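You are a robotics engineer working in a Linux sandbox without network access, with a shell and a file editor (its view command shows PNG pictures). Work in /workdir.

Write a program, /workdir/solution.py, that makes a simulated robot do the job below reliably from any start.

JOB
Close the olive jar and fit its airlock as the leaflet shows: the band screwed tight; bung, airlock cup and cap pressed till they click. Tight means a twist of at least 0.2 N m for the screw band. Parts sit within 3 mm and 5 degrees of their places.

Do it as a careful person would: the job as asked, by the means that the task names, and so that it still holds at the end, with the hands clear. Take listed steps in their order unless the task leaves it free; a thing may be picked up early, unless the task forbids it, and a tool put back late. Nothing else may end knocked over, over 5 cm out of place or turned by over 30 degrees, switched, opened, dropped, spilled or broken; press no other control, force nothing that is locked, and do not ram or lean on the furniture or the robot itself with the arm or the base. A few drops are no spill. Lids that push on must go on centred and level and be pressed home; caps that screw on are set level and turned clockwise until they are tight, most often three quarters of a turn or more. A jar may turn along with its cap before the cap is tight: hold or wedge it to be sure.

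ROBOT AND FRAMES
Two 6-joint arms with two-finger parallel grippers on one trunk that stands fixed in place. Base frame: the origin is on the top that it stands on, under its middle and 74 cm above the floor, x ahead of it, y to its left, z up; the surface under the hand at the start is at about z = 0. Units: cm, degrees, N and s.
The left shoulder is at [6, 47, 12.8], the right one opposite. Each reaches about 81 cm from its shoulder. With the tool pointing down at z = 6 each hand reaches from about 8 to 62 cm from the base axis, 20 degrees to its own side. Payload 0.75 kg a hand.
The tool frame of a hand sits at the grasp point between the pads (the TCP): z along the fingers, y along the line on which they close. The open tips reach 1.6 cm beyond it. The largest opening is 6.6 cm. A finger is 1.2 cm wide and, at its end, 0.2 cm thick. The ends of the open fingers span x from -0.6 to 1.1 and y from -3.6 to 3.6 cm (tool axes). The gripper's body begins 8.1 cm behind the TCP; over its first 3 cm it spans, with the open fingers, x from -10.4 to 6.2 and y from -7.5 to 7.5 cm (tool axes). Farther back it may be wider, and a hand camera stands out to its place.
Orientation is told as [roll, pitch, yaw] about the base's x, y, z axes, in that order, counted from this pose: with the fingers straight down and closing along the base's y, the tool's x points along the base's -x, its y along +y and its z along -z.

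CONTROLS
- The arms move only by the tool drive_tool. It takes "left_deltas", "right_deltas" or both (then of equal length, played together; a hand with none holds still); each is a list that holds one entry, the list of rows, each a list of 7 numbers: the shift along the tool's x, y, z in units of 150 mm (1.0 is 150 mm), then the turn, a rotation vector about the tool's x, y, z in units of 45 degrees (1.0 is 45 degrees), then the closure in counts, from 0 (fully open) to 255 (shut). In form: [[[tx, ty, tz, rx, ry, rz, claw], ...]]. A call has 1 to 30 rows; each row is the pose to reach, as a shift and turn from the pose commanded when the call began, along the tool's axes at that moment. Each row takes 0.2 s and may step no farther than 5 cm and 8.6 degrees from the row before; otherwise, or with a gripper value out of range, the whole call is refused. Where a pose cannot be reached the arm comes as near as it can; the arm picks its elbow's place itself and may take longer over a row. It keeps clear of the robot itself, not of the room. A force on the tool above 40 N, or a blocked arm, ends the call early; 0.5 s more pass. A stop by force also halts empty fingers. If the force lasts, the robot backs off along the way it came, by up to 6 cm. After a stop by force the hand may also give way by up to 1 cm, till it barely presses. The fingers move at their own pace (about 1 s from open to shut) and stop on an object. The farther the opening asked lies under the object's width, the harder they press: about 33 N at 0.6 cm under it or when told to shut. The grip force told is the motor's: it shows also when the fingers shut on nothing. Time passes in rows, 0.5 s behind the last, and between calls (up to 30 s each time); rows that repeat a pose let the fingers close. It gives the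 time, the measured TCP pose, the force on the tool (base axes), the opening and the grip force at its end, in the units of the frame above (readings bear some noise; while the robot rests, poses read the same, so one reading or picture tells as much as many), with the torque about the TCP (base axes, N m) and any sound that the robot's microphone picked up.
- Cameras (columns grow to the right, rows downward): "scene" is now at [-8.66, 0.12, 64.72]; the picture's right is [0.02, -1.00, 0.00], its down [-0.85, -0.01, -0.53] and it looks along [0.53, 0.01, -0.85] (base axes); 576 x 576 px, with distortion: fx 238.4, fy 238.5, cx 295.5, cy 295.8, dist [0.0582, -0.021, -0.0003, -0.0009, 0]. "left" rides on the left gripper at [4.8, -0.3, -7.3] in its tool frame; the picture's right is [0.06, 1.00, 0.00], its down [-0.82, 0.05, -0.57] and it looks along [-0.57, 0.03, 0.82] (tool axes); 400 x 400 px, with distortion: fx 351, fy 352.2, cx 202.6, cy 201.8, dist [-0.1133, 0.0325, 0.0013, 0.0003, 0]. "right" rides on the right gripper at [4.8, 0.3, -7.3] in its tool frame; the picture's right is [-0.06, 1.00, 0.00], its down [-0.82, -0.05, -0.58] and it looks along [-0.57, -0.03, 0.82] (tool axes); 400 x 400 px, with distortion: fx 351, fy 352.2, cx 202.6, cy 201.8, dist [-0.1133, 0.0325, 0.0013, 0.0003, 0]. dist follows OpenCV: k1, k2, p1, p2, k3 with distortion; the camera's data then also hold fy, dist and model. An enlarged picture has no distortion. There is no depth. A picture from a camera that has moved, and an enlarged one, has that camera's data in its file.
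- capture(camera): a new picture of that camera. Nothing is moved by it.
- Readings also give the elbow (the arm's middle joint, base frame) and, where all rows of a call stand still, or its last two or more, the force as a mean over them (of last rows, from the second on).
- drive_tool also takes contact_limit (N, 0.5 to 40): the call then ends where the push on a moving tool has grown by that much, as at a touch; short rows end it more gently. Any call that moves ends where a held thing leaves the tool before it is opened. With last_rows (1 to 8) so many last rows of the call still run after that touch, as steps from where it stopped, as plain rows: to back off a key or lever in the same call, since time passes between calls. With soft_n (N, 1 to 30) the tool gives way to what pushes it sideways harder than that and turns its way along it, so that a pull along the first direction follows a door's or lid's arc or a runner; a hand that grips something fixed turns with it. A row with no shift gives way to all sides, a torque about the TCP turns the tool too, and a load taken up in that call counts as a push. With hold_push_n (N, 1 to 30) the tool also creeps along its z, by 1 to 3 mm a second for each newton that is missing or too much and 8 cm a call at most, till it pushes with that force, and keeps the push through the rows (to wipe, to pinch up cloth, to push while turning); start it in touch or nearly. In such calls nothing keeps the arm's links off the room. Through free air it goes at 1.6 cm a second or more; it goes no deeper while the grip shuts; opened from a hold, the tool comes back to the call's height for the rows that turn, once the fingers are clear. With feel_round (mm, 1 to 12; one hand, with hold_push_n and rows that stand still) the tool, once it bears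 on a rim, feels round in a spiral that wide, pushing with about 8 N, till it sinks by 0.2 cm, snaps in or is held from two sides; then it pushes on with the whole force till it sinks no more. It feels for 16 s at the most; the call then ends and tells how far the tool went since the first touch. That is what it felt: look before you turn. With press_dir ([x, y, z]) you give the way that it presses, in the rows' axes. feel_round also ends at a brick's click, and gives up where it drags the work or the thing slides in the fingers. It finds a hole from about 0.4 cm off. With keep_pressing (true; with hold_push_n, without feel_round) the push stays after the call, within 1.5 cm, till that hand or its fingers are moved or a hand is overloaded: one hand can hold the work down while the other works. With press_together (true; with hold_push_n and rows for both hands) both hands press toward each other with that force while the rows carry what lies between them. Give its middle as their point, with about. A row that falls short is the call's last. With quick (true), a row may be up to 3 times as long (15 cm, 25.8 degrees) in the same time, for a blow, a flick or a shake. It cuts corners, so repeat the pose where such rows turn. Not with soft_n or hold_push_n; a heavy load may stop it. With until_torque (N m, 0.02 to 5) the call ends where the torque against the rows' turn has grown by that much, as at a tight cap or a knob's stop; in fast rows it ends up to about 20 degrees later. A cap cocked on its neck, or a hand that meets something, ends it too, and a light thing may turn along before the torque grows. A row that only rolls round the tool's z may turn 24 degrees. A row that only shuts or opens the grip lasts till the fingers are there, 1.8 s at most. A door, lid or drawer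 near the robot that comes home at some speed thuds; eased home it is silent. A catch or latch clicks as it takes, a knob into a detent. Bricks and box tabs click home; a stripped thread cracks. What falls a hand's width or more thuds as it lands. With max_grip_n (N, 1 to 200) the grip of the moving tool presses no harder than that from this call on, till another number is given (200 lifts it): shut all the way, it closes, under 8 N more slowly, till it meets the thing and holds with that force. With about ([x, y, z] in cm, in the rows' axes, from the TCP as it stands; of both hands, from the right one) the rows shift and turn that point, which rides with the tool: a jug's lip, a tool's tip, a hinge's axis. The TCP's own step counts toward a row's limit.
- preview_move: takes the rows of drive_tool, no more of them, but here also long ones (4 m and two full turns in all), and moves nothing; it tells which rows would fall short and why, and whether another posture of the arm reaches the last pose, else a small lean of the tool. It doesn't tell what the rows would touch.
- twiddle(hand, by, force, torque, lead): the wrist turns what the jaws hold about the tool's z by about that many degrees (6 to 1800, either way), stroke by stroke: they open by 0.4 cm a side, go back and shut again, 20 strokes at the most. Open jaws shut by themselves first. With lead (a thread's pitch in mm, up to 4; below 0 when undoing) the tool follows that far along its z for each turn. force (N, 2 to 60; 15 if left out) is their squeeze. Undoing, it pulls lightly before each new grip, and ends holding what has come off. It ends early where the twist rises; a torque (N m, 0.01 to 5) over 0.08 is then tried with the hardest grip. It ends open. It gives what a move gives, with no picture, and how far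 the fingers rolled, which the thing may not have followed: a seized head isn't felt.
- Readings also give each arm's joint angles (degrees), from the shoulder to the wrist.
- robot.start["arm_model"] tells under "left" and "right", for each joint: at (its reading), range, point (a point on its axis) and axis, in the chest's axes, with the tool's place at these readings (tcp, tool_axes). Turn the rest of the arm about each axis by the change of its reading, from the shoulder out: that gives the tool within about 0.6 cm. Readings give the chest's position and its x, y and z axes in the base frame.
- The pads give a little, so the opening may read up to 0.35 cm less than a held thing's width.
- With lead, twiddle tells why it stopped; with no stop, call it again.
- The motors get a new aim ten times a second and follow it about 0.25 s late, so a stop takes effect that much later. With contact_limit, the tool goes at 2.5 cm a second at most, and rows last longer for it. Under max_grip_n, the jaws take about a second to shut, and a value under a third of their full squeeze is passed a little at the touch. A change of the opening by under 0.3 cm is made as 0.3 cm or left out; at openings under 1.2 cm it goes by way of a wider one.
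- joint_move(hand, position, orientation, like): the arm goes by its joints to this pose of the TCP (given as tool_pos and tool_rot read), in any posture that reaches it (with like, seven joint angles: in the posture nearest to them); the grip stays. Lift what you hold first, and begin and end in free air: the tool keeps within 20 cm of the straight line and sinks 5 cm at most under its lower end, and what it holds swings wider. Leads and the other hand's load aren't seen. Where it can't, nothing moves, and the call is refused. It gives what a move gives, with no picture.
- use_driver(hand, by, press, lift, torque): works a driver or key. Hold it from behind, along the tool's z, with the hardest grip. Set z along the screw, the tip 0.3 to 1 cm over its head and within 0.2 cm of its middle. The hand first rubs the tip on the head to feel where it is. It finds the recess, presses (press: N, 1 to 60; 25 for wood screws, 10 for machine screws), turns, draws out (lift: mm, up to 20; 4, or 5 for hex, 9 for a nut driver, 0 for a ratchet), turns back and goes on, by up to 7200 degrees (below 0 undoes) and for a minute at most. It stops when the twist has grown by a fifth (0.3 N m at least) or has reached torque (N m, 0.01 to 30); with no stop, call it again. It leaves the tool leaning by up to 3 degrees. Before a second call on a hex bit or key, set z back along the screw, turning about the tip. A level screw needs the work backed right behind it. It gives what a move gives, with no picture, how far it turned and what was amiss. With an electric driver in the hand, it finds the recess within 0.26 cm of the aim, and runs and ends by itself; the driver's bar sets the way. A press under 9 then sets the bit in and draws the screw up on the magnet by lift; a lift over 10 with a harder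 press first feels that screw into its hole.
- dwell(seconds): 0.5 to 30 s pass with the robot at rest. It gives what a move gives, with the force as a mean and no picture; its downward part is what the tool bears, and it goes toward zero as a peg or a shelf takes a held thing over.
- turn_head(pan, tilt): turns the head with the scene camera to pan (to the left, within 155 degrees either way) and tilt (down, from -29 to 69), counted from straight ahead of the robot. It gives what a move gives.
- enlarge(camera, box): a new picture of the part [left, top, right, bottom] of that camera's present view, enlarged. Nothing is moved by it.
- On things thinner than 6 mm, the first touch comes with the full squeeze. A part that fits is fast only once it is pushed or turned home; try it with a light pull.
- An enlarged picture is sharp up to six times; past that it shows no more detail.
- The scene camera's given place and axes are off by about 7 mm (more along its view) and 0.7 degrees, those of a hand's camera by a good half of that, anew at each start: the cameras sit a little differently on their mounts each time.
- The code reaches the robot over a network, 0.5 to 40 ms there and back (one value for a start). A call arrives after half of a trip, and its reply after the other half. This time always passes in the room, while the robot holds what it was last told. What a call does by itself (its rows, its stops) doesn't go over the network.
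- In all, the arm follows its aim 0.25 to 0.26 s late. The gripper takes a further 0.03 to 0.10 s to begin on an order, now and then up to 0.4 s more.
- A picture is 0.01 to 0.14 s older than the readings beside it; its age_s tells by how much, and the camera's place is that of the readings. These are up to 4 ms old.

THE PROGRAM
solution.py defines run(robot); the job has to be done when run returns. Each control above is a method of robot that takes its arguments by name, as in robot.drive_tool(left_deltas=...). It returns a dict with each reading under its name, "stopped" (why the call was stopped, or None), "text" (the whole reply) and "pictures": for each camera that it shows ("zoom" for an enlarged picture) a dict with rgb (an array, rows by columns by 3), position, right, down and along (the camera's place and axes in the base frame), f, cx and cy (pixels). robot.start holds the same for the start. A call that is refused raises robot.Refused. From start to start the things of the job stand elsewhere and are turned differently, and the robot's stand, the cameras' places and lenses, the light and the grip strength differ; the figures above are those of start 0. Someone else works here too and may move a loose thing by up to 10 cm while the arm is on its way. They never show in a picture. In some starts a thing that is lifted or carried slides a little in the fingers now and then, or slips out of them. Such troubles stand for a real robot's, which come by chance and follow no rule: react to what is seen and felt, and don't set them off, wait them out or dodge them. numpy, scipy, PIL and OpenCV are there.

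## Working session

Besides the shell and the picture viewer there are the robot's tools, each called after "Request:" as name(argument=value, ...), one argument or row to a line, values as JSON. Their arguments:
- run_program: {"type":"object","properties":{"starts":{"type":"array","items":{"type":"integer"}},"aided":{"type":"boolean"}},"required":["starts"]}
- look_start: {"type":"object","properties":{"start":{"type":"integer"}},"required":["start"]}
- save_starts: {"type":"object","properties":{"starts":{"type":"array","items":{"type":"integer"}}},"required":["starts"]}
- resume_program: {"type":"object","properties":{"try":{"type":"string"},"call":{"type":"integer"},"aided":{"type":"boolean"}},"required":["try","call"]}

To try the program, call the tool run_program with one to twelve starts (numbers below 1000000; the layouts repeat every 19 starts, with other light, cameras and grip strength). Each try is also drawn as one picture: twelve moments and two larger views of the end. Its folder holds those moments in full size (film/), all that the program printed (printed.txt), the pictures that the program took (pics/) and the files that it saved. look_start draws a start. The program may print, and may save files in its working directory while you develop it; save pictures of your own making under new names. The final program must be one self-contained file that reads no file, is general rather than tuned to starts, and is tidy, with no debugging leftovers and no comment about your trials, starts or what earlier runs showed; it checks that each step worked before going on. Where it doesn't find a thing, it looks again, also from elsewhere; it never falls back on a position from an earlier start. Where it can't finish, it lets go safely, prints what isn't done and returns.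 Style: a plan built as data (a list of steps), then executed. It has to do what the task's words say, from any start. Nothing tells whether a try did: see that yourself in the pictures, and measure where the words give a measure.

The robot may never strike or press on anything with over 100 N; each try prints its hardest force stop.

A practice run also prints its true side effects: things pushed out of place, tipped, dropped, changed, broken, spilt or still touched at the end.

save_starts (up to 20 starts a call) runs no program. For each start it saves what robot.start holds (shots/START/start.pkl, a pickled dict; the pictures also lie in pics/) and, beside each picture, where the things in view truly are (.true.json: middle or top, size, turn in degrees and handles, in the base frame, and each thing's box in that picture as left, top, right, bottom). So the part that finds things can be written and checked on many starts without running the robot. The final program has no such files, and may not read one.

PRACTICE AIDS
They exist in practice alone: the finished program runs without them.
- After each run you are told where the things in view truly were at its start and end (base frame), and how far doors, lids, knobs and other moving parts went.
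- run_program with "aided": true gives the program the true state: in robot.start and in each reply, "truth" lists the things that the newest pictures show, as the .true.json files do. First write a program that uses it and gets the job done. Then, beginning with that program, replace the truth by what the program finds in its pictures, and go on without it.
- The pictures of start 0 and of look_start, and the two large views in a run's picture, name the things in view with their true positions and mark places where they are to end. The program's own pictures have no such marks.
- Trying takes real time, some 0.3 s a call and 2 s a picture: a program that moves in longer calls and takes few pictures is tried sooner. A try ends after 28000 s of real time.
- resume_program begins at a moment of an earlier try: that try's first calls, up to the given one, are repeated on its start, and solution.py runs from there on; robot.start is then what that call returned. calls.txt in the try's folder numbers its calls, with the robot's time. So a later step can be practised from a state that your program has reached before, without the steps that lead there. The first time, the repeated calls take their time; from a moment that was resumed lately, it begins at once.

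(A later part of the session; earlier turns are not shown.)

```bash
cd /workdir && cat src/d_chart.py src/e_arm.py
```

```text
# ---------------------------------------------------------------- finding things on the table

CELL = 0.25
TABLE = np.stack(np.meshgrid(np.arange(-14, 68, CELL), np.arange(-66, 66, CELL), 0.0, indexing="ij"), -1)[:, :, 0]
LEAFLET_WIDTH, LEAFLET_DEPTH, LEAFLET_HEIGHT = 42.0, 19.5, 27.0


def reshaped(mask, operation, radius):
    kernel = cv2.getStructuringElement(cv2.MORPH_ELLIPSE, (2 * int(radius / CELL) + 1,) * 2)
    return cv2.morphologyEx(mask.astype(np.uint8), operation, kernel) > 0


def patches(mask, least, most=np.inf):
    """The connected patches of a mask whose area lies in that range, the largest first."""
    labels = cv2.connectedComponents(mask.astype(np.uint8))[1]
    areas = np.bincount(labels.ravel()) * CELL ** 2
    return [labels == k for k in np.argsort(-areas) if k and least < areas[k] < most]


class Chart:
    """The table top as one view shows it; bulk is what is neither wood nor small enough to be a part."""

    def __init__(self, view):
        self.view = view
        pixels = view.project(TABLE).astype(np.float32)
        self.seen = view.inside(pixels, 2) & ((TABLE - view.eye) @ view.axes[:, 2] > 5.0)
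        self.logs = cv2.remap(view.logs(1.0), pixels, None, cv2.INTER_LINEAR)
        self.red, self.blue = np.moveaxis(self.logs[..., ::2] - self.logs[..., 1:2] - view.white[:2], -1, 0)
        self.light = self.logs[..., 0] - view.white[2]
        wood = self.seen & (np.abs(self.red) < 0.16) & (np.abs(self.blue) < 0.18) & (self.light > -0.5)
        self.wood = np.any(patches(reshaped(wood, cv2.MORPH_OPEN, 0.5), 60.0) + [np.zeros_like(wood)], axis=0)
        self.bulk = reshaped(~self.wood, cv2.MORPH_OPEN, 4.0)

    def lifted(self, point, height):
        """Where the view's ray to a point has that height."""
        eye = self.view.eye
        return eye + (point - eye) * (height - eye[2]) / (point[2] - eye[2])

    def resting(self, name, slant, azimuth, point):
        """The part resting on the table with its middle in the direction of a point."""
        body = Body(((name, 0.0),), SHAPES[name].foot_height(slant) * UP, slanted(slant, azimuth))
        return body.moved(self.lifted(point, body.middle[2]) - body.middle)

    def identify(self, name, patch):
        """The attitude and place in which the part explains a patch best; its support tells how well."""
        point, near = TABLE[patch].mean(0), reshaped(patch, cv2.MORPH_DILATE, 3.0) & self.seen
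        view = self.view.around(spread(self.lifted(point, 1.5)[None], 7.5))

        def overlap(body):
            covered = body.cast(view.eye, unit(TABLE[near] - view.eye))[1] >= 0
            return (covered & patch[near]).sum() / (covered | patch[near]).sum()

        found = []
        for slant in SHAPES[name].rests:
            lying = bool(slant % 180)
            guesses = [self.resting(name, slant, azimuth, point) for azimuth in range(0, 360, 30 if lying else 360)]
            for guess in sorted(guesses, key=overlap)[-4:]:
                if overlap(guess) > 0.3:
                    body = fit(view, guess, 1.2, 1.0, 10.0 if lying else 1.0)
                    merit = (body.support + overlap(body)) / 2 - 0.06 * guess.upset
                    found.append(replace(self.resting(name, slant, bearing(body.axis), body.middle), support=merit))
            if any(body.support > 0.85 for body in found):
                break
        return max(found, key=lambda body: body.support, default=None)

    def parts(self, names, jar, top):
        """All that may be one of the named parts, leaving out the jar's neck and what is on it up to a height."""
        free = ~self.bulk
        for height in np.linspace(14.5, top, 10):
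            middle = self.lifted(jar.at(height), 0.0)
            free &= np.linalg.norm(TABLE - middle, axis=2) > 2.6 * self.view.eye[2] / (self.view.eye[2] - height)
        found = []
        for name in names:
            like = (self.view.likeness(self.logs, SHAPES[name].tint) > 0.5) & free
            found += [self.identify(name, patch) for patch in patches(reshaped(like, cv2.MORPH_CLOSE, 0.5), 3.0, 60.0)[:3]]
        return [body for body in found if body and body.support > 0.68]

    def jars(self, known):
        """All that may be the jar: the outline of its glass round a patch of dark olives or a known place."""
        olives = self.seen & (self.light < -0.55) & (np.abs(self.blue) < 0.25) & (np.abs(self.red + 0.13) < 0.17)
        olives = reshaped(reshaped(olives, cv2.MORPH_CLOSE, 1.0), cv2.MORPH_OPEN, 3.0)
        places = [flat(self.lifted(TABLE[patch].mean(0), 9.0)) for patch in patches(olives, 50.0, 400.0)
                  if self.seen[reshaped(patch, cv2.MORPH_DILATE, 2.0)].all() and np.median(self.red[patch]) < -0.05]
        found = []
        for place in places + known:
            guess = Body((("glass", 0.0),), place)
            if self.view.inside(self.view.project(guess.hull())).mean() > 0.9:
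                glass = fit(self.view.around(spread(guess.hull(), 5.0)), guess, 3.5, 1.5, 0.1)
                found.append(Body((("jar", 0.0),), flat(self.lifted(glass.at(16.5), 16.5)), support=glass.support))
        return [jar for jar in found if jar.support > 0.55]

    def holder(self):
        """The wooden block, told by its dark hole, as a column."""
        for patch in patches(self.seen & (self.light < -0.6), 0.3, 3.0):
            ring = reshaped(patch, cv2.MORPH_DILATE, 1.75) & ~reshaped(patch, cv2.MORPH_DILATE, 0.75)
            if self.wood[ring].mean() > 0.85 and np.median(self.red[ring]) > 0.03:
                return [(*self.lifted(TABLE[patch].mean(0), 2.2)[:2], 4.6, 2.2)]
        return []

    def leaflet(self):
        """The tent of white card behind its front edge, as columns."""
        paper = self.bulk & self.seen & (self.blue > 0.12) & (self.light > -0.35)
        for patch in patches(reshaped(reshaped(paper, cv2.MORPH_CLOSE, 2.0), cv2.MORPH_OPEN, 3.0), 100.0)[:1]:
            hull = cv2.approxPolyDP(cv2.convexHull(np.float32(TABLE[patch][:, :2])), 1.0, True)[:, 0]
            corners = np.column_stack([hull, np.zeros(len(hull))])
            sides = np.roll(corners, -1, 0) - corners
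            front = np.argmax((np.cross(UP, sides) * unit(flat(corners - self.view.eye))).sum(1))
            middle, along = corners[front] + sides[front] / 2, unit(sides[front])
            half = max(LEAFLET_WIDTH - np.linalg.norm(sides[front]) / 2 - 3.0, LEAFLET_WIDTH / 2)
            return [(*(middle + a * along + share * LEAFLET_DEPTH * np.cross(UP, along))[:2], 1.5,
                     LEAFLET_HEIGHT * min(1.15 - abs(2 * share - 1), 1.0))
                    for a in np.linspace(-half, half, 20) for share in np.linspace(0.05, 0.95, 7)]
        return []


def sorted_out(candidates):
    """The best candidate for each part, no two of them in one place."""
    things = {}
    for body in sorted(candidates, key=lambda body: -body.support):
        if all(np.linalg.norm(body.middle - other.middle) > 2.5 for other in things.values()):
            things.setdefault(body.name, body)
    return things

# ---------------------------------------------------------------- the arms

TOOL_DOWN = np.diag([-1.0, 1.0, -1.0])
UPPER_ARM, FOREARM, HAND_LENGTH, WRIST_REACH = np.array([6.0, 0.0, 30.0]), 30.0, 20.0, 60.3
JOINT_LOW = np.array([-173.0, -102.0, 20.0, -173.0, 5.0, -173.0])
JOINT_HIGH = np.array([173.0, 68.0, 172.0, 173.0, 124.0, 173.0])
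JOINT_SLACK = np.array([1.1, 2.8, 1.7, 1.5, 1.5, 1.5])
JOINT_STIFFNESS = np.array([43.0, 265.0, 227.0, 10.0, 37.0, 10.0])
SHOULDER, ELBOW = 1, 2
FULL_OPENING = 6.6


class Trouble(Exception):
    """Something did not go as it should."""


def confirmed(body, least=0.5):
    if body.support < least:
        raise Trouble(f"the {body.name} is not where it was expected")
    return body


def tool_axes(azimuth, tilt):
    """Fingers down, leaning by tilt towards the azimuth; they close across it, the camera trails."""
    return turn((0, 0, azimuth)) @ turn((0, -tilt, 0)) @ TOOL_DOWN


def frame_round(pixels, size, least):
    """A square box inside the picture that holds the pixels."""
    low, high = np.clip(pixels.min(0), 0, size), np.clip(pixels.max(0), 0, size)
    side = int(np.clip((high - low).max(), least, size.min()))
    corner = np.clip((low + high - side) / 2, 0, size - side).astype(int)
    return [int(v) for v in (*corner, *(corner + side))]


class Arm:
    """Kinematics of one arm; lean is how the tool truly stands against its reading, in the arm's plane."""

    def __init__(self, side, shoulder):
        self.side, self.shoulder = side, np.array(shoulder, float)
        self.sense = -1.0 if side == "left" else 1.0
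        self.lean = np.zeros(3)
        self.caution = 0.0              # more room that plans leave it, once it has fallen short of a pose

    def fall_short(self):
        self.caution = min(self.caution + 1.0, 3.0)
        raise Trouble(f"the {self.side} arm does not reach its goal")

    def plane(self, pos):
        return turn((0, 0, bearing(pos - self.shoulder)))

    def lean_at(self, pos):
        return turn(self.plane(pos) @ self.lean)

    def chain(self, q):
        """Elbow, wrist, TCP, tool axes and the six joint axes."""
        waist = turn((0, 0, self.sense * q[0]))
        elbow = self.shoulder + waist @ turn((0, q[1], 0)) @ UPPER_ARM
        forearm = waist @ turn((0, q[1] + q[2], 0)) @ turn((0, 0, self.sense * q[3]))
        wrist = elbow + FOREARM * forearm[:, 2]
        axes = forearm @ turn((0, q[4], 0)) @ turn((0, 0, self.sense * q[5]))
        hinges = [self.sense * UP, waist[:, 1], waist[:, 1], self.sense * forearm[:, 2], forearm[:, 1],
                  self.sense * axes[:, 2]]
        tcp = wrist + HAND_LENGTH * axes[:, 2]
        return elbow, wrist, tcp, self.lean_at(tcp) @ axes, np.array(hinges)

    def forward(self, q):
        return self.chain(q)[2:4]

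    def jacobian(self, q):
        """Shift (cm) and turn (degrees) of the TCP for a degree of each joint."""
        elbow, wrist, tcp, _, hinges = self.chain(q)
        pivots = np.array([self.shoulder, self.shoulder, elbow, wrist, wrist, wrist])
        return np.column_stack([np.radians(np.cross(hinges, tcp - pivots)), hinges]).T

    def reach(self, pos, axes):
        """From the shoulder to the wrist, as the readings have it."""
        return pos - HAND_LENGTH * self.lean_at(pos).T @ axes[:, 2] - self.shoulder

    def inverse(self, pos, axes, spare=0.0):
        """Joint angles with the elbow up, or None unless the pose is in reach with so many cm to spare."""
        reach, axes = self.reach(pos, axes), self.lean_at(pos).T @ axes
        upper, distance = np.linalg.norm(UPPER_ARM), np.linalg.norm(reach)
        if not 5.0 < distance < WRIST_REACH - spare:
            return None
        crook = angle(UP, UPPER_ARM)
        bend = np.degrees(np.arccos((distance ** 2 - upper ** 2 - FOREARM ** 2) / (2 * upper * FOREARM)))
        lift = np.degrees(np.arccos((distance ** 2 + upper ** 2 - FOREARM ** 2) / (2 * upper * distance)))
        q = [self.sense * bearing(reach), angle(UP, reach) - lift - crook, bend + crook]
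        rest = (turn((0, 0, bearing(reach))) @ turn((0, q[1] + q[2], 0))).T @ axes
        q += [self.sense * bearing(rest[:, 2]), angle(UP, rest[:, 2]), self.sense * bearing(rest[2] * (-1, 1, 0))]
        q, margin = np.array(q), min(3 * spare, 7.0)
        return q if np.all((q >= JOINT_LOW + margin) & (q <= JOINT_HIGH - margin)) else None

    def drawn_in(self, pos, axes, spare):
        """The pose, shifted level towards the shoulder if it is not in reach with so many cm to spare."""
        reach = self.reach(pos, axes)
        most = np.sqrt(max((WRIST_REACH - spare) ** 2 - reach[2] ** 2, 0.0))
        return pos - max(sideways(reach) - most, 0.0) * unit(flat(reach)), axes

    def glide(self, pose, point, step, count, resting):
        """Poses that shift and turn a point of the tool by equal steps, as well as may be with some joints at rest.

        The big joints have so much friction that they would not follow small changes anyway."""
        q, poses = self.inverse(*pose), []
        if q is None:
            self.fall_short()
        lever, moving = (point - pose[0]) @ pose[1], np.delete(np.arange(6), resting)
        for _ in range(4 * count):
            axes, jacobian = self.forward(q)[1], self.jacobian(q)
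            jacobian[:3] += np.radians(np.cross(jacobian[3:].T, axes @ lever).T)
            weight = np.diag([1.0, 1.0, 1.0 if len(moving) > 4 else 0.0, 0.0, 0.0, 0.0])
            weight[3:, 3:] = 0.1 * (np.eye(3) - 0.95 * np.outer(axes[:, 1], axes[:, 1]))
            q[moving] += np.linalg.lstsq(weight @ jacobian[:, moving], weight @ step / 4, rcond=1e-4)[0]
            poses.append(self.forward(q))
        return poses[3::4]

    def reaching(self, point, axes, at=(0.0, 0.0, 0.0)):
        """A pose that has the point at that place of the tool's frame, tilted as little as the arm needs."""
        for tilt in sorted(range(-30, 64, 3), key=abs):
            tilted = turn(-tilt * self.plane(point)[:, 1]) @ axes
            if self.inverse(point - tilted @ at, tilted, 2.5) is not None:
                return point - tilted @ at, tilted
        return point - axes @ at, axes


def line(start, goal, step):
    """Poses along the straight way between two poses."""
    shift, rotation = goal[0] - start[0], turn_vector(goal[1] @ start[1].T)
    count = int(max(np.linalg.norm(shift) / step, np.linalg.norm(rotation) / min(7.0, 5 * step))) + 1
    return [(start[0] + shift * k / count, turn(rotation * k / count) @ start[1]) for k in range(1, count + 1)]


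class Hand(Arm):
    """One arm with its gripper and camera; load is what it holds, in the tool's frame."""

    def __init__(self, link, side):
        start = link.robot.start
        super().__init__(side, np.add(start["arm_model"][side]["point"][1], start["chest position"]))
        self.link, self.claw, self.load = link, 0.0, None
        self.strain = np.zeros(6)
        self.camera = View(start["pictures"][side])
        self.camera.eye = (self.camera.eye - self.pos) @ self.axes
        self.camera.axes = self.axes.T @ self.camera.axes
        self.mount, self.calibrated = np.zeros(3), False
        rest = flat(self.shoulder) + (22.0, 4.0 * self.sense, 32.0)
        self.home = rest, tool_axes(bearing(rest - self.shoulder), 0.0)

    def reading(self, name):
        return self.link.state[f"{self.side}_{name}"]

    @property
    def pos(self):
        return np.array(self.reading("tool_pos"), float)

    @property
    def read_axes(self):
        return Rotation.from_euler("xyz", self.reading("tool_rot"), degrees=True).as_matrix() @ TOOL_DOWN

    @property
    def axes(self):
        return self.lean_at(self.pos) @ self.read_axes

    @property
    def pose(self):
        return self.pos, self.axes

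    @property
    def joints(self):
        return np.delete(np.array(self.reading("joint angles"), float), 2)

    @property
    def opening(self):
        return float(self.reading("grip_width"))

    @property
    def parked(self):
        return np.linalg.norm(self.pos - self.home[0]) < 4.0

    @property
    def held(self):
        return self.load and self.load.moved(self.pos, self.axes, np.zeros(3))

    @held.setter
    def held(self, body):
        self.load = body and body.moved(-self.pos, self.axes.T, self.pos)

    # -- moving

    def play(self, poses, **options):
        """Run through poses, told against the present reading; gives the last reply.

        The arm is never stretched out fully, for its elbow could swing through and stay there."""
        now, *reaches = (np.linalg.norm(self.reach(*pose)) for pose in (self.pose, *poses))
        if max(reaches) > max(now + 0.1, WRIST_REACH - 0.6):
            self.fall_short()
        poses = [(self.pos, self.read_axes)] + [(pos, self.lean_at(pos).T @ axes) for pos, axes in poses]
        for first in range(0, len(poses) - 1, 30):
            pos, axes = poses[first]
            rows = [[*(axes.T @ (p - pos) / 15.0), *(turn_vector(axes.T @ a) / 45.0), self.claw]
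                    for p, a in poses[first + 1:first + 31]]
            reply = self.link.call("drive_tool", **{self.side + "_deltas": [np.array(rows).tolist()]}, **options)
            if reply["stopped"]:
                self.strain[:] = 0.0
                if "left the tool" in reply["stopped"]:
                    self.load = None
                    raise Trouble(f"the {self.side} hand has lost what it held")
                if not {"contact_limit", "until_torque", "feel_round"} & set(options):
                    raise Trouble(f"the {self.side} arm {reply['stopped']}")
                break
            if "out of reach" in reply["text"]:
                self.fall_short()
        return reply

    def shift(self, shift, step=1.5, **options):
        return self.play(line(self.pose, (self.pos + shift, self.axes), step), **options)

    def stroke(self, pos, axes):
        """Come down on a pose with every joint sliding the same way each time, so that friction repeats."""
        q = self.inverse(pos, axes)
        jacobian = self.jacobian(self.joints if q is None else q)
        way = np.where(np.linalg.lstsq(jacobian, np.r_[-UP, 0, 0, 0], rcond=1e-3)[0] < -0.5, -1.0, 1.0)
        way[SHOULDER] = 1.0
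        way[3] = -1.0 if jacobian[:3, 0] @ jacobian[:3, 3] > 0 else 1.0
        back = -jacobian @ (way * JOINT_SLACK)
        high = self.drawn_in(pos + flat(back[:3]) + max(back[2], 2.0) * UP, turn(back[3:]) @ axes, 1.5)
        self.play(line(self.pose, high, 2.5) + [high] + line(high, (pos, axes), 0.8))

    def settle(self, pos, axes, within):
        """Stroke until the reading is that near to the pose, sideways."""
        for _ in range(6):
            self.stroke(pos, axes)
            if sideways(pos - self.pos) < within and abs(pos[2] - self.pos[2]) < 0.5:
                break
            within *= 1.15

    def bear_down(self, depth, force=0.0):
        """Go straight down, then wind up the soft joints just so that they push straight down with a force."""
        down, count = np.r_[-UP, 0, 0, 0], int(abs(depth) / 0.35) + 1
        rising = np.linalg.lstsq(self.jacobian(self.joints), down, rcond=1e-3)[0][SHOULDER] < 0
        point = self.held.middle if self.load else self.fingers().middle
        way = self.glide(self.pose, point, down * depth / count, count, [SHOULDER] if rising else [])
        q = self.inverse(*way[-1])
        q = self.joints if q is None else q
        torque = np.degrees(self.jacobian(q)[2]) / 100.0 * -force
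        aim = q + np.degrees(torque / JOINT_STIFFNESS)
        self.play(way + line(way[-1], self.forward(aim), 0.5))
        self.strain += aim - self.joints

    def nudge(self, shift):
        """Shift the tool by a few mm, adding to the command until the joints' friction gives way."""
        goal = self.pos + shift
        for _ in range(8):
            if (goal - self.pos) @ unit(shift) > 0.04:
                self.shift(0.6 * flat(goal - self.pos), 0.1)

    def feel(self, width):
        """Push down lightly and feel round in a spiral of so many mm until the tool sinks."""
        self.play([self.pose] * 2, hold_push_n=5.0, feel_round=width, press_dir=(-UP @ self.read_axes).tolist())

    def twist(self, point, degrees, torque):
        """Turn clockwise about a point, up to a torque; gives how far it went."""
        before = bearing(self.axes[:, 1])
        way = self.glide(self.pose, point, np.r_[0, 0, 0, -UP * degrees / 30], 30, [SHOULDER, ELBOW])
        stopped = self.play(way, until_torque=torque)["stopped"]
        return (before - bearing(self.axes[:, 1]) + 90.0) % 360.0 - 90.0, bool(stopped)

    def ease(self):
        """Take back what the command has gone beyond the touch."""
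        pos, axes = self.forward(self.joints - self.strain)
        self.strain[:] = 0.0
        self.play(line(self.pose, self.drawn_in(pos + 0.3 * UP, axes, 1.0), 0.8))

    def retreat(self):
        """Get clear of whatever the hand is at."""
        if not self.load:
            self.let_go(0.6)
        self.ease()
        if self.pos[2] < 31.0:
            self.play(line(self.pose, self.reaching(*self.drawn_in(self.pos + 4.0 * UP, self.axes, 2.6)), 1.5))

    def grip(self, opening, force=200.0):
        self.claw = float(np.clip(255.0 * (1 - opening / FULL_OPENING), 0, 255))
        self.play([self.pose] * 2, max_grip_n=force)

    def let_go(self, by):
        self.load = None
        self.grip(min(self.opening + by, FULL_OPENING))

    # -- looking

    def fingers(self):
        return Fingers(self.pos, self.axes, self.opening)

    def view(self, points=None):
        """A picture from the hand, enlarged round the given points."""
        box = None
        if points is not None:
            box = frame_round(self.camera.project((points - self.pos) @ self.axes - self.mount), self.camera.size, 100)
        view = View(self.link.picture(self.side, box), self.camera.white)
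        lean = self.lean_at(self.pos)
        view.eye = self.pos + lean @ (view.eye - self.pos) + self.axes @ self.mount
        view.axes = lean @ view.axes
        view.fingers = self.fingers().shadows(view)
        return view

    def calibrate(self):
        """Learn the camera's colour cast from the table, and its true place from the open fingers."""
        view = self.view()
        self.camera.white = view.white = table_white(view)
        found = fit(view, self.fingers(), 1.8, 2.5, 0.5)
        if found.support > 0.6:
            self.mount -= (found.pos - self.pos) @ self.axes
        self.calibrated = True

    def refit_load(self, view, others=()):
        """Measure anew how the part sits in the fingers, in which it may have given way, slid or swung."""
        pads, hinge = self.pos + (FINGER_TIP - 0.4) * self.axes[:, 2], self.axes[:, 1]
        ovals, bulge = SHAPES[self.load.name].ovals, np.cross(hinge, self.held.axis)
        if len(ovals) > 1:
            give = 0.55 * np.outer(bulge, bulge) - np.outer(hinge, hinge)
            shapes = [replace(self.held, squash=np.eye(3) + oval * give) for oval in ovals]
            self.held = max(shapes, key=lambda body: fit(view, body, 0.7, 0.5, 3.0, others).support)
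        guesses = [self.held.moved(0.0, turn(swung * hinge), pads) for swung in (0, 13, -13, 26, -26, 40, -40)]
        body = best_fit(view, guesses, 0.7, 8.0, others)
        if np.linalg.norm(body.middle - self.held.middle) > 2.5:
            raise Trouble(f"the {body.name} is not in the {self.side} hand")
        self.held = confirmed(body, 0.35 if fill(view, body, others) > 0.8 else 0.55)
        return self.held

    def level(self, body):
        """Learn the tool's lean from a body that is known to rest as usual; gives the body set right."""
        correction = swing(body.axis, slanted(SHAPES[body.parts[0][0]].rests[0], bearing(body.axis)))
        self.lean += correction @ self.plane(self.pos)
        return body.moved(0.0, turn(correction), self.pos)


class Link:
    """The robot, with its latest readings."""

    def __init__(self, robot):
        self.robot, self.state, self.clicks = robot, dict(robot.start), 0
        self.hands = [Hand(self, side) for side in ("left", "right")]

    def call(self, name, **arguments):
        try:
            reply = getattr(self.robot, name)(**arguments)
        except self.robot.Refused as refusal:
            raise Trouble(f"the robot refused: {refusal}") from refusal
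        self.state.update(reply)
        self.clicks += any(text.startswith("heard") and "snap" in text for text in reply["text"].splitlines())
        return reply

    def picture(self, camera, box=None):
        if box is None:
            return self.call("capture", camera=camera)["pictures"][camera]
        return self.call("enlarge", camera=camera, box=box)["pictures"]["zoom"]
```

```bash
cd /workdir && cat src/f_room.py src/g_plan.py
```

```text
# ---------------------------------------------------------------- the room

def block(*spans):
    """Points that fill a box."""
    lines = [np.linspace(low, high, int((high - low) / 3.0) + 2) for low, high in spans]
    return np.stack(np.meshgrid(*lines), -1).reshape(-1, 3)


GRIPPER_BODY = np.vstack([block((-3.5, 3.5), (-7.5, 7.5), (-13.5, -8.1)), block((-10.4, -4), (-2.5, 2.5), (-13, -8.1)),
                          block((3, 6.4), (-1.6, 1.6), (-11, -6.5)), block((-3, 3), (-3.5, 3.5), (-23, -15))])
SAFE = 2.2


class Room:
    """What stands on the table; obstacles are upright columns, as rows of x, y, radius and top."""

    def __init__(self, hands):
        self.things, self.fixtures, self.stack_top = {}, np.zeros((0, 4)), 16.5
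        self.robot = np.array([(0, 0, 6, 3), (0, 0, 2.8, 70)]
                              + [(*hand.shoulder[:2], *size) for hand in hands for size in ((10, 2), (8, 20))])

    def on_table(self, point, radius):
        """Whether a thing of that radius can stand there."""
        apart = np.linalg.norm(self.robot[:, :2] - point[:2], axis=1) - self.robot[:, 2]
        return bool(apart.min() > radius and -8.0 < point[0] < 62.0 and abs(point[1]) < 58.0)

    def columns(self, without, caution):
        rows = []
        for name, body in self.things.items():
            if name in without:
                continue
            if name == "jar":
                rows += [(*body.pos[:2], *size) for size in ((5.75, 12.5), (4.6, 14.2), (3.0, self.stack_top))]
            else:
                low, high = body.span
                top = np.ptp(body.hull()[:, 2]) if body.loose else body.hull()[:, 2].max()
                rows += [(*body.at(z)[:2], body.radius, top) for z in (low + 0.5, (low + high) / 2, high - 0.5)]
        return np.vstack([self.robot + (0, 0, caution, 0), self.fixtures, np.reshape(rows, (-1, 4))])

    def gaps(self, points, without=(), caution=0.0):
        """The distance from each point to the nearest obstacle."""
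        columns = self.columns(without, caution)
        aside = np.linalg.norm(points[:, None, :2] - columns[:, :2], axis=2) - columns[:, 2]
        above = points[:, 2:] - columns[:, 3]
        return np.where((aside > 0) & (above > 0), np.hypot(aside, above), np.maximum(aside, above)).min(1)

    def clearance(self, hand, pose, opening=FULL_OPENING, touched=(), load=None, sag=0.0, margin=0.0):
        """How freely the arm stands at a pose, SAFE being just enough; the fingers may touch some things."""
        q = hand.inverse(*pose)
        if q is None:
            return -np.inf
        elbow, wrist = hand.chain(q)[:2]
        pose = (pose[0] - sag * UP, pose[1])
        body = pose[0] + GRIPPER_BODY @ pose[1].T
        fingers = Fingers(*pose, opening)
        ends = [fingers.corner(side, x, 1, back) for side in (1, -1) for x in (1, -1) for back in (0, 1.5, 3, 5, 7)]
        if load is not None:
            ends += list(pose[0] + load.hull() @ pose[1].T)
        things = min(self.gaps(body, (), hand.caution).min(), self.gaps(np.array(ends), touched).min() + 1.5,
                     self.gaps(np.linspace(elbow, wrist, 8)).min() - 3.5)
        return min(things - margin, 2 * body[:, 2].min() - 0.6)

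    def route(self, hand, goal):
        """A free way for the hand: up, over by its joints, if need be drawn in to its shoulder, and down."""
        def freedom(poses, sag=0.0):
            return min(self.clearance(hand, pose, hand.opening, load=hand.load, sag=sag) for pose in poses)

        best, most = None, -np.inf
        for drawn, level in product((0.0, 7.0), (10.0, 16.0, 22.0, 27.0, 32.0, 37.0)):
            ends = [hand.reaching(pos + max(level - pos[2], 0.0) * UP, axes) for pos, axes in (hand.pose, goal)]
            via = [(pos + drawn * unit(flat(hand.shoulder - pos)), axes) for pos, axes in ends]
            stops = [hand.inverse(*pose) for pose in (ends[0], *via, ends[1])]
            if any(q is None for q in stops):
                continue
            joints = [q for a, b in zip(stops, stops[1:]) for q in np.linspace(a, b, int(np.abs(b - a).max() / 1.5) + 2)]
            over = [ends[0], *thinned([hand.forward(q) for q in joints]), ends[1]]
            up, down = line(hand.pose, ends[0], 3.0), line(ends[1], goal, 3.0)
            rising = freedom(up)
            free = min(freedom(over, 3.5), freedom(down), SAFE if rising > freedom([hand.pose]) - 0.3 else rising)
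            if free > most + 0.1 * drawn:
                best, most = up + over + down, free
            if most > SAFE - 0.5:
                break
        if most < 0.0:
            raise Trouble(f"there is no free way for the {hand.side} arm")
        return best


def thinned(poses):
    """As few of the poses as the robot's longest step allows."""
    kept = [poses[0]]
    for pose, following in zip(poses[1:], poses[2:]):
        if np.linalg.norm(following[0] - kept[-1][0]) > 4.2 or np.linalg.norm(turn_vector(following[1] @ kept[-1][1].T)) > 8:
            kept.append(pose)
    return kept[1:] + poses[-1:]



# ---------------------------------------------------------------- the plan

@dataclass(frozen=True)
class Part:
    """How a part is held and where it belongs."""
    name: str
    seat: float                 # height of its foot above the jar's when it is home
    entry: float                # the same where it first meets what lies below
    sits_on: tuple              # what the camera aims by; it goes into or over the last of them
    pinch: float                # where the pads take it, above its foot
    width: float                # how wide it is there
    upset: tuple                # pinch and width when it has fallen over
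    force: float                # the grip
    push: float = 0.0           # the push with which it is set in
    feel: float = 0.0           # how many mm wide the hand feels round if it catches on a rim
    short: float = 0.0          # how far above its seat the hand stops
    proud: float = 0.4          # how high it may still stand when it is let go
    play: float = 0.4           # how far off the axis it may be then
    astray: float = 0.45        # how far off the axis it may be once it is let go
    askew: float = 8.0          # how far from upright it may be then
    release: float = 1.0        # how far the fingers open to let it go
    tips: float = 0.0           # the opening with which the finger tips press on its top
    aside: float = 0.0          # the pinch's distance from its axis
    bite: float = 0.4           # how far the finger tips pass the pinch
    past: tuple = (0.5, 3.3, 11.0)      # where in the tool's frame the camera sees the jar's top past it
    look: tuple = (1.6, 0.0)            # how far above its entry and how far back it waits for a close look
    pitches: tuple = (15, 20, 25, 30, 10, 5, 0)     # angles between its axis and the tool, the best first

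    @property
    def top(self):
        return self.seat + SHAPES[self.name].height

    def suiting(self, body):
        """The hold for the way the body lies."""
        return replace(self, pinch=self.upset[0], width=self.upset[1], force=8.0) if body.upset else self

    def pose(self, body, axes, clear=0.0):
        """The TCP's pose for holding the body, raised by clear."""
        pinch = body.at(self.pinch) + self.aside * axes[:, 1]
        return pinch - (FINGER_TIP - self.bite) * axes[:, 2] + clear * UP, axes


PARTS = {part.name: part for part in (
    Part("weight", 13.08, 16.5, ("jar",), 1.9, 1.8, (0.45, 4.2), 30.0,
         proud=0.6, play=0.2, astray=0.28, askew=5.0, release=0.6, pitches=(5, 10, 15, 0, 20, 25)),
    Part("seal", 15.9, 16.5, ("jar",), 0.75, 0.7, (0.2, 0.7), 8.0,
         push=6.0, proud=1.0, play=0.45, askew=12.0, release=0.8, tips=4.2, aside=2.24),
    Part("lid", 16.1, 16.7, ("seal",), 1.65, 2.58, (0.69, 5.2), 30.0,
         push=4.0, feel=2.0, play=0.3, askew=3.5),
    Part("band", 15.27, 16.9, ("seal", "lid"), 0.85, 6.0, (0.45, 6.0), 30.0,
         feel=3.0, short=0.65, proud=1.05, play=0.3, askew=5.0, past=(-3.0, 0.0, 6.5),
         pitches=(5, 0, 10, -10, -15, -20, 15, 20, 25)),
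    Part("bung", 17.1, 18.3, ("band", "lid"), 1.9, 2.8, (1.7, 2.8), 30.0,
         feel=4.0, short=0.55, proud=0.85, askew=12.0, tips=1.7),
    Part("cup", 17.9, 19.7, ("bung",), 2.45, 3.6, (2.6, 3.6), 15.0,
         short=0.1, proud=1.2, play=0.7, release=1.5, tips=3.15, bite=0.8, past=(-1.0, 4.5, 11.0), look=(0.6, 2.0),
         pitches=(55, 60)),
    Part("float", 20.35, 24.9, ("bung", "cup"), 3.1, 2.2, (2.0, 2.2), 8.0,
         short=2.15, proud=2.8, play=0.13, astray=0.8, release=0.4),
    Part("cap", 23.98, 24.9, ("bung", "cup"), 0.8, 4.18, (0.3, 4.18), 8.0,
         push=3.0, proud=0.7, tips=2.5),
)}
ORDER = list(PARTS)

PLAN = [
    ("put", "weight"),
    ("put", "seal"), ("flatten", "seal"),
    ("put", "lid"),
    ("put", "band"), ("screw", "band"),
    ("put", "bung"), ("click", "bung"),
    ("put", "cup"), ("click", "cup"),
    ("put", "float"), ("centre", "float"),
    ("put", "cap"), ("click", "cap"),
]
```

```bash
cd /workdir && sed -n 1,330p src/h_job.py
```

```text
# ---------------------------------------------------------------- the job

IN_VIEW = np.array([-1.0, 0.0, 7.5])    # where in the tool's frame an empty hand has what it looks at
TILTS = range(-40, 51, 5)               # how far the tool can lean just above the table
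HOVER = 0.45                            # how far above its entry a part is brought into line
PLACE_LIMIT = 0.27                      # how far from its place a part may end
STROKE, SCREW_PUSH, SCREW_TORQUE, THREAD = 100.0, 10.0, 0.28, 450.0
TROUBLES = 24


def backed(pose, distance):
    """The pose drawn back along the line of sight of the hand's camera."""
    return pose[0] - distance * pose[1] @ (-0.57, 0.0, 0.82), pose[1]


def stack_height(names):
    """How high the jar stands with those parts on it."""
    return max([SHAPES["jar"].height] + [PARTS[name].top for name in names])


def resting(body, slant):
    """The body set on the table at a slant, under where it is."""
    laid = Body(body.parts, SHAPES[body.name].foot_height(slant) * UP, slanted(slant, bearing(body.axis)))
    return laid.moved(flat(body.middle - laid.middle))


class Job:
    def __init__(self, robot):
        self.link = Link(robot)
        self.hands = self.link.hands
        self.room = Room(self.hands)
        self.hold = None                # how the part in hand is held
        self.clicks = {}                # for each part brought to the jar: the clicks that had been heard till then
        self.descents, self.turned = 0, 0.0
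        self.sightings = {}             # where each hand last saw the jar, for their readings differ

    @property
    def jar(self):
        return self.room.things["jar"]

    def seat(self, part):
        return Body(((part.name, 0.0),), self.jar.at(part.seat))

    def stack(self, *names):
        return Body(tuple((name, PARTS[name].seat if name in PARTS else 0.0) for name in names), self.jar.pos)

    def nearest(self, point):
        return sorted(self.hands, key=lambda hand: np.linalg.norm(hand.shoulder - point))

    # -- choosing hands and grasps

    def grasp(self, hand, part, body, pitch, rise=5.0, spare=3.0, margin=0.0):
        """The best tool axes for holding the part at a pitch where the body is, or None."""
        best, most = None, -np.inf
        first = bearing(body.axis if sideways(body.axis) > 0.02 else body.pos - hand.shoulder)
        for azimuth in first + np.arange(0, 360, 180 if sideways(body.axis) > 0.4 else 15):
            axes = body.frame() @ tool_axes(azimuth, pitch)
            poses = [part.pose(body, axes, clear) for clear in (0.0, rise / 2, rise)]
            if any(hand.inverse(*pose, spare + hand.caution) is None for pose in poses[::-2]):
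                continue
            joints = hand.inverse(*poses[0])
            opening, touched = min(part.width + 2.2, FULL_OPENING), (part.name, None if body.loose else "jar")
            free = min(self.room.clearance(hand, pose, opening, touched, margin=margin) for pose in poses)
            merit = min(free, 4.0) - 0.005 * abs(joints[5]) - 0.02 * abs(joints[3])
            if free > SAFE and merit > most:
                best, most = axes, merit
        return best

    def ways_to_seat(self, part):
        """Hands, pitches and tool axes with which the part can be set in its place, the best first.

        Ways that stretch an arm count only where there are no others."""
        for spare in (4.0, 3.0, 2.0, 1.0, 0.0):
            ways = [(hand, pitch, self.grasp(hand, part, self.seat(part), pitch, part.entry - part.seat + 2.0, spare))
                    for pitch in part.pitches for hand in self.nearest(self.jar.pos)]
            if ways := [way for way in ways if way[2] is not None]:
                return ways
        raise Trouble(f"no hand can reach the place of the {part.name}")

    def free_spots(self, body, slant):
        """Ways to set the body on the table at a slant, clear of everything, the roomiest first."""
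        grid = np.array([(x, y, 0.0) for x in range(10, 47, 5) for y in range(-35, 36, 5)])
        gaps = self.room.gaps(grid, [body.name])
        merit = np.minimum(gaps, 13.0) - 0.04 * np.linalg.norm(grid - body.middle, axis=1)
        for spot in grid[[i for i in np.argsort(-merit) if gaps[i] > 7.0]]:
            for azimuth in range(0, 360, 30 if slant else 360):
                yield resting(replace(body, axis=slanted(90.0, azimuth)), slant).moved_to(spot)

    def way_down(self, part, body, holders, takers=()):
        """How one of the holders, as (hand, pitch), can set the body down: as nearly as usual as may be, and where
        one of the takers can grasp it."""
        usual = SHAPES[part.name].rests[0]
        for slant in range(usual, 181, 5):
            able = [(hand, pitch) for hand, pitch in holders
                    if any(TILTS[0] <= (pitch + side * slant + 180) % 360 - 180 <= TILTS[-1] for side in (1, -1))]
            for spot in self.free_spots(body, slant) if able else ():
                grasps = (self.grasp(hand, part, spot, pitch, spare=4.5, margin=1.0) for hand, pitch in takers)
                if not takers or any(axes is not None for axes in grasps):
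                    for hand, pitch in able[:8]:
                        axes = self.grasp(hand, part, spot, pitch)
                        if axes is not None:
                            return hand, pitch, spot, axes
            if able and takers:
                break
        raise Trouble(f"no hand can bring the {part.name} to a better place")

    def way_to_relay(self, part, body):
        """How to bring a part nearer to being seated: right way up, or within reach of a hand that can."""
        pitches = dict.fromkeys((tilt + side * round(body.slant) + 180) % 360 - 180
                                for tilt in sorted(TILTS, key=abs) for side in (1, -1))
        grasps = {(hand, pitch): self.grasp(hand, part, body, pitch) for pitch in pitches for hand in self.hands}
        holders = [holder for holder, axes in grasps.items() if axes is not None]
        takers = [] if body.upset else [way[:2] for way in self.ways_to_seat(part)[:6]]
        hand, pitch, spot, axes = self.way_down(part, body, holders, takers)
        return hand, grasps[hand, pitch], spot, axes

    def way_to_screw(self, part):
        """The hand and the tool axes at the start of a stroke, tilted as little as may be."""
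        seat = self.seat(part).moved(part.short * UP)
        for tilt in range(0, 45, 2):
            for hand in self.nearest(seat.pos):
                ends = [tool_axes(bearing(seat.pos - hand.shoulder) + side * STROKE / 2, tilt) for side in (1, -1)]
                poses = [part.pose(seat, axes, clear) for axes in ends for clear in (0.0, 3.0)]
                if all(hand.inverse(*pose, 1.3 + hand.caution / 2) is not None
                       and self.room.clearance(hand, pose, touched=["jar"]) > SAFE for pose in poses):
                    return hand, ends[0]
        raise Trouble(f"no hand can turn the {part.name}")

    # -- getting about

    def travel(self, hand, goal):
        for other in self.hands:
            if other is not hand:
                self.park(other)
        high = hand.reaching(goal[0] + 2.0 * UP, goal[1])
        hand.play(self.room.route(hand, high) + line(high, (goal[0], high[1]), 0.8))

    def park(self, hand):
        if not hand.parked:
            hand.play(self.room.route(hand, hand.home))

    # -- looking

    def head_charts(self, places):
        """Charts of the whole table and of the parts of it round the places."""
        whole = View(self.link.picture("scene"))
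        whole.white = table_white(whole)
        boxes = [frame_round(whole.project([(x, y, 0.0)]), whole.size, 200) for x, y in places]
        return [Chart(whole)] + [Chart(View(self.link.picture("scene", box), whole.white)) for box in boxes]

    def hand_charts(self, places):
        """Charts of the table round the places, one after the other, as a hand sees it from high above."""
        for place in (np.array([x, y, 0.0]) for x, y in places):
            hand = self.nearest(place)[0]
            way = flat(place - hand.shoulder)
            out = np.clip(sideways(way) - 2.0, 22.0, 42.0)
            tilt = np.degrees(np.arctan2(sideways(way) - out + 5.0, 35.0)) - 23.0
            self.travel(hand, (flat(hand.shoulder) + out * unit(way) + 30.0 * UP, tool_axes(bearing(way), tilt)))
            yield Chart(hand.view())

    def survey(self):
        """Chart the table from the head: the jar, the things in the way and the parts that lie loose."""
        for hand in self.hands:
            self.park(hand)
        whole, *near = self.head_charts([(24.0, y) for y in (0.0, 28.0, -28.0)])
        known = [flat(self.jar.pos)] if self.room.things else []
        nearby = [place + far * heading(a) for place in known for far in (4.5, 9.0) for a in range(0, 360, 40)]
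        from_above = (([chart], known) for chart in self.hand_charts([(25, 0), (40, 10), (40, -10)]))
        for charts, places in chain([([whole, *near], known), ([whole], nearby)], from_above):
            jars = [jar for chart in charts for jar in chart.jars(places) if self.room.on_table(jar.pos, 6.0)]
            if jars:
                break
        else:
            raise Trouble("the jar is not to be seen")
        jar = max(jars, key=lambda body: body.support)
        self.sightings = {hand: pos for hand, pos in self.sightings.items() if sideways(pos - jar.pos) < 2.5}
        holders = [column for chart in near for column in chart.holder() if self.room.on_table(column, 2.0)]
        self.room.fixtures = np.reshape(whole.leaflet() + holders, (-1, 4))
        loose = [body for chart in near for body in chart.parts(PARTS, jar, self.room.stack_top)]
        self.room.things = {"jar": jar, **sorted_out(loose)}

    def find(self, name):
        """Where the part lies; if that is not known, the head looks to the table's ends and the hands all over it."""
        def charts():
            yield from self.head_charts([(x, y) for x in (6.0, 48.0) for y in (30.0, -30.0)])[1:]
            yield from self.hand_charts([1.4 * self.jar.pos[:2], *product((12, 42), (12, -12, 40, -40))])

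        for chart in charts() if name not in self.room.things else ():
            seen = chart.parts(ORDER[ORDER.index(name):], self.jar, self.room.stack_top)
            self.room.things = {**sorted_out(seen), **self.room.things}
            if name in self.room.things:
                break
        if name not in self.room.things:
            raise Trouble(f"the {name} is nowhere to be seen")
        return self.room.things[name]

    @staticmethod
    def sight(hand, body, reach, lean):
        """Measure a body near where it is expected, and what the hand holds, in one picture; gives body and view."""
        points = [spread(body.hull(), 0.8 * reach + 0.2)] + ([spread(hand.held.hull(), 0.5)] if hand.load else [])
        view = hand.view(np.vstack(points))
        held = [hand.refit_load(view)] if hand.load else []
        return fit(view, body, reach, min(0.6 * reach, 1.0), lean, held), view

    def note_jar(self, hand, stack):
        """Take the jar's place from a sighting of what is stacked on it, and the tool's lean from its axis."""
        self.jar.pos = self.sightings[hand] = hand.level(stack).pos
        return replace(stack, pos=self.jar.pos, axis=UP)

    def recognise(self, hand, body):
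        """A part as a first close look shows it, which may be elsewhere or the other way round than was thought."""
        seen, view = self.sight(hand, body, 3.0, 4.0 if body.loose and not body.upset else 5.0)
        if sideways(seen.axis) > 0.5:
            hinge = unit(np.cross(UP, seen.axis))
            guesses = [seen.moved(0.0, turn(about * UP) @ turn(dip * hinge)) for about in (0, 180) for dip in (0, 7, -7)]
            seen = max((fit(view, guess, 2.5, 0.7, 4.0) for guess in guesses),
                       key=lambda found: found.support + 3.0 * fill(view, found))
        if seen.support < 0.75 and body.loose:
            charted = Chart(hand.view()).parts([body.name], self.jar, self.room.stack_top)
            seen = max([seen] + [self.sight(hand, other, 1.5, 4.0)[0] for other in charted],
                       key=lambda found: found.support)
        return confirmed(seen, 0.55)

    def hover(self, hand, body, pose_over, within):
        """Look and move until the hand waits at its pose over the body; gives the body as last seen."""
        for reach in (1.2, 0.6, 0.6, 0.6):
            hand.settle(*pose_over(body), within / 2)
            body = confirmed(self.sight(hand, body, reach, 1.0)[0])
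            if sideways(pose_over(body)[0] - hand.pos) < within:
                break
        return body

    def gauge(self, hand, part):
        """The part as it is on the jar, how far that is from its seat and how far from upright.

        What it sits on is measured in the same picture, if that shows well; a part that then seems to be
        under its seat is nearer to the camera than it seems."""
        body, stack = hand.held or self.seat(part), self.stack(*part.sits_on)
        view = hand.view(np.vstack([spread(body.hull(), 0.8 if hand.load else 1.5), spread(stack.hull(), 0.5)]))
        if hand.load:
            body = hand.refit_load(view, [stack])
        else:
            raised = body.moved((part.entry - part.seat) * UP)
            guesses = [body, raised] + [raised.moved(0.0, turn(20.0 * heading(a))) for a in range(0, 360, 90)]
            body = best_fit(view, guesses, 0.8, 12.0, [stack])
            body.support *= fill(view, body, [stack]) > 0.4
        seen = fit(view, stack, 0.5, 0.3, 0.5, [body])
        if seen.support > 0.7 and fill(view, seen, [body]) > 0.7:
            stack, ray = seen, body.middle - view.eye
            body = body.moved(ray * max(stack.at(part.seat)[2] - body.pos[2], 0.0) / min(ray[2], -1.0))
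        return body, body.pos - stack.at(part.seat), angle(body.axis, stack.axis)

    def come_over(self, part):
        """Have an empty hand look down on a part's place on the jar from close by."""
        hand = min(self.hands, key=lambda near: np.linalg.norm(near.pos - self.jar.at(part.top)))
        if hand.axes[2, 2] < -0.8 and np.linalg.norm(hand.pos - self.jar.at(part.top)) < 10.0:
            hand.stroke(*hand.pose)
            return hand
        hand = self.nearest(self.jar.pos)[0]
        self.jar.pos, height = self.sightings.get(hand, self.jar.pos), max(part.top, self.room.stack_top)
        axes = hand.reaching(self.jar.at(height + 8.0), tool_axes(bearing(self.jar.pos - hand.shoulder), 15.0))[1]
        self.travel(hand, hand.reaching(self.jar.at(height), axes, IN_VIEW))
        for reach in (2.5, 0.8):
            seen, view = self.sight(hand, self.stack(*part.sits_on, part.name), reach, 0.05)
            if seen.support < 0.6:
                bare = fit(view, self.stack(*part.sits_on), reach, 1.0, 0.05)
                seen = bare if bare.support > seen.support + 0.15 else seen
            self.note_jar(hand, confirmed(seen, 0.25))
            if reach > 1.0:
                hand.settle(self.jar.at(height + 4.0), axes, 0.3)
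        return hand

    def in_place(self, part):
        """Whether the part is where it belongs; if it lies askew on the jar, the room is told so."""
        body, miss, slant = self.gauge(self.come_over(part), part)
        if body.support > 0.5:
            if miss[2] < part.proud and sideways(miss) < part.astray and slant < part.askew:
                return True
            self.room.things.setdefault(part.name, body)
        return False

    # -- handling a part

    def take(self, hand, part, axes):
        """Pick the part up and give it as it lay; gives None if it lies otherwise than was thought."""
        body = self.room.things[part.name]
        rise = body.hull()[:, 2].max() - body.at(part.pinch)[2] + part.bite + 0.7
        hand.claw = 255.0 * max(1 - (part.width + 2.2) / FULL_OPENING, 0.0)
        looks = [hand.reaching(body.at(part.pinch), axes, share * IN_VIEW + (rise - 1.5) * UP) for share in (1, 0.7, 0.4)]
        self.travel(hand, max(looks, key=lambda pose: min(self.room.clearance(hand, pose), SAFE)))
        usual = body.loose and not body.upset
        for reach in (None, 1.0, 0.6, 0.6, 0.6):
            before = body
            body = self.sight(hand, body, reach, reach if usual else 5.0)[0] if reach else self.recognise(hand, body)
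            if angle(body.axis, before.axis) > 25.0 or sideways(body.middle - before.middle) > 3.0:
                rest = min(SHAPES[part.name].rests, key=lambda slant: abs(slant - body.slant))
                self.room.things[part.name] = resting(body, rest) if body.loose else body
                return None
            self.room.things[part.name] = body = hand.level(confirmed(body)) if usual else confirmed(body)
            if sideways(body.axis) > 0.5:
                axes = turn((bearing(body.axis) - bearing(before.axis)) * UP) @ axes
            goal = part.pose(body, axes)[0]
            if reach and sideways(goal - hand.pos) < 0.13 and np.linalg.norm(turn_vector(axes @ hand.axes.T)) < 2.0:
                break
            hand.stroke(*part.pose(body, axes, rise))
        hand.shift(goal + 0.15 * UP - hand.pos, 0.6)
        hand.grip(0.0, part.force)
        if hand.opening < 0.5 * part.width:
            raise Trouble(f"the fingers have missed the {part.name}")
        hand.held, self.hold = body, part
        del self.room.things[part.name]
        hand.shift(5.0 * UP)
        hand.refit_load(hand.view(spread(hand.held.hull(), 0.9)))
        return body

    @staticmethod
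    def carrying(hand, body, axes, clear=0.0):
        """The pose near the given axes that brings the held part to where the body is, raised by clear."""
        axes = turn(swing(axes @ hand.load.axis, body.axis)) @ axes
        return body.pos - axes @ hand.load.pos + clear * UP, axes

    def set_down(self, hand, part, spot, axes):
        """Put the held part on the table; a flat one that comes down on its edge is drawn along until it lies."""
        pos, axes = self.carrying(hand, spot, axes)
        self.travel(hand, (pos + 4.0 * UP, axes))
        hand.settle(pos + 1.5 * UP, axes, 0.5)
        shape, way = SHAPES[part.name], [(pos - 0.8 * UP, axes)]
        if shape.radius > 0.75 * shape.height and 20.0 < spot.slant < 115.0:
```

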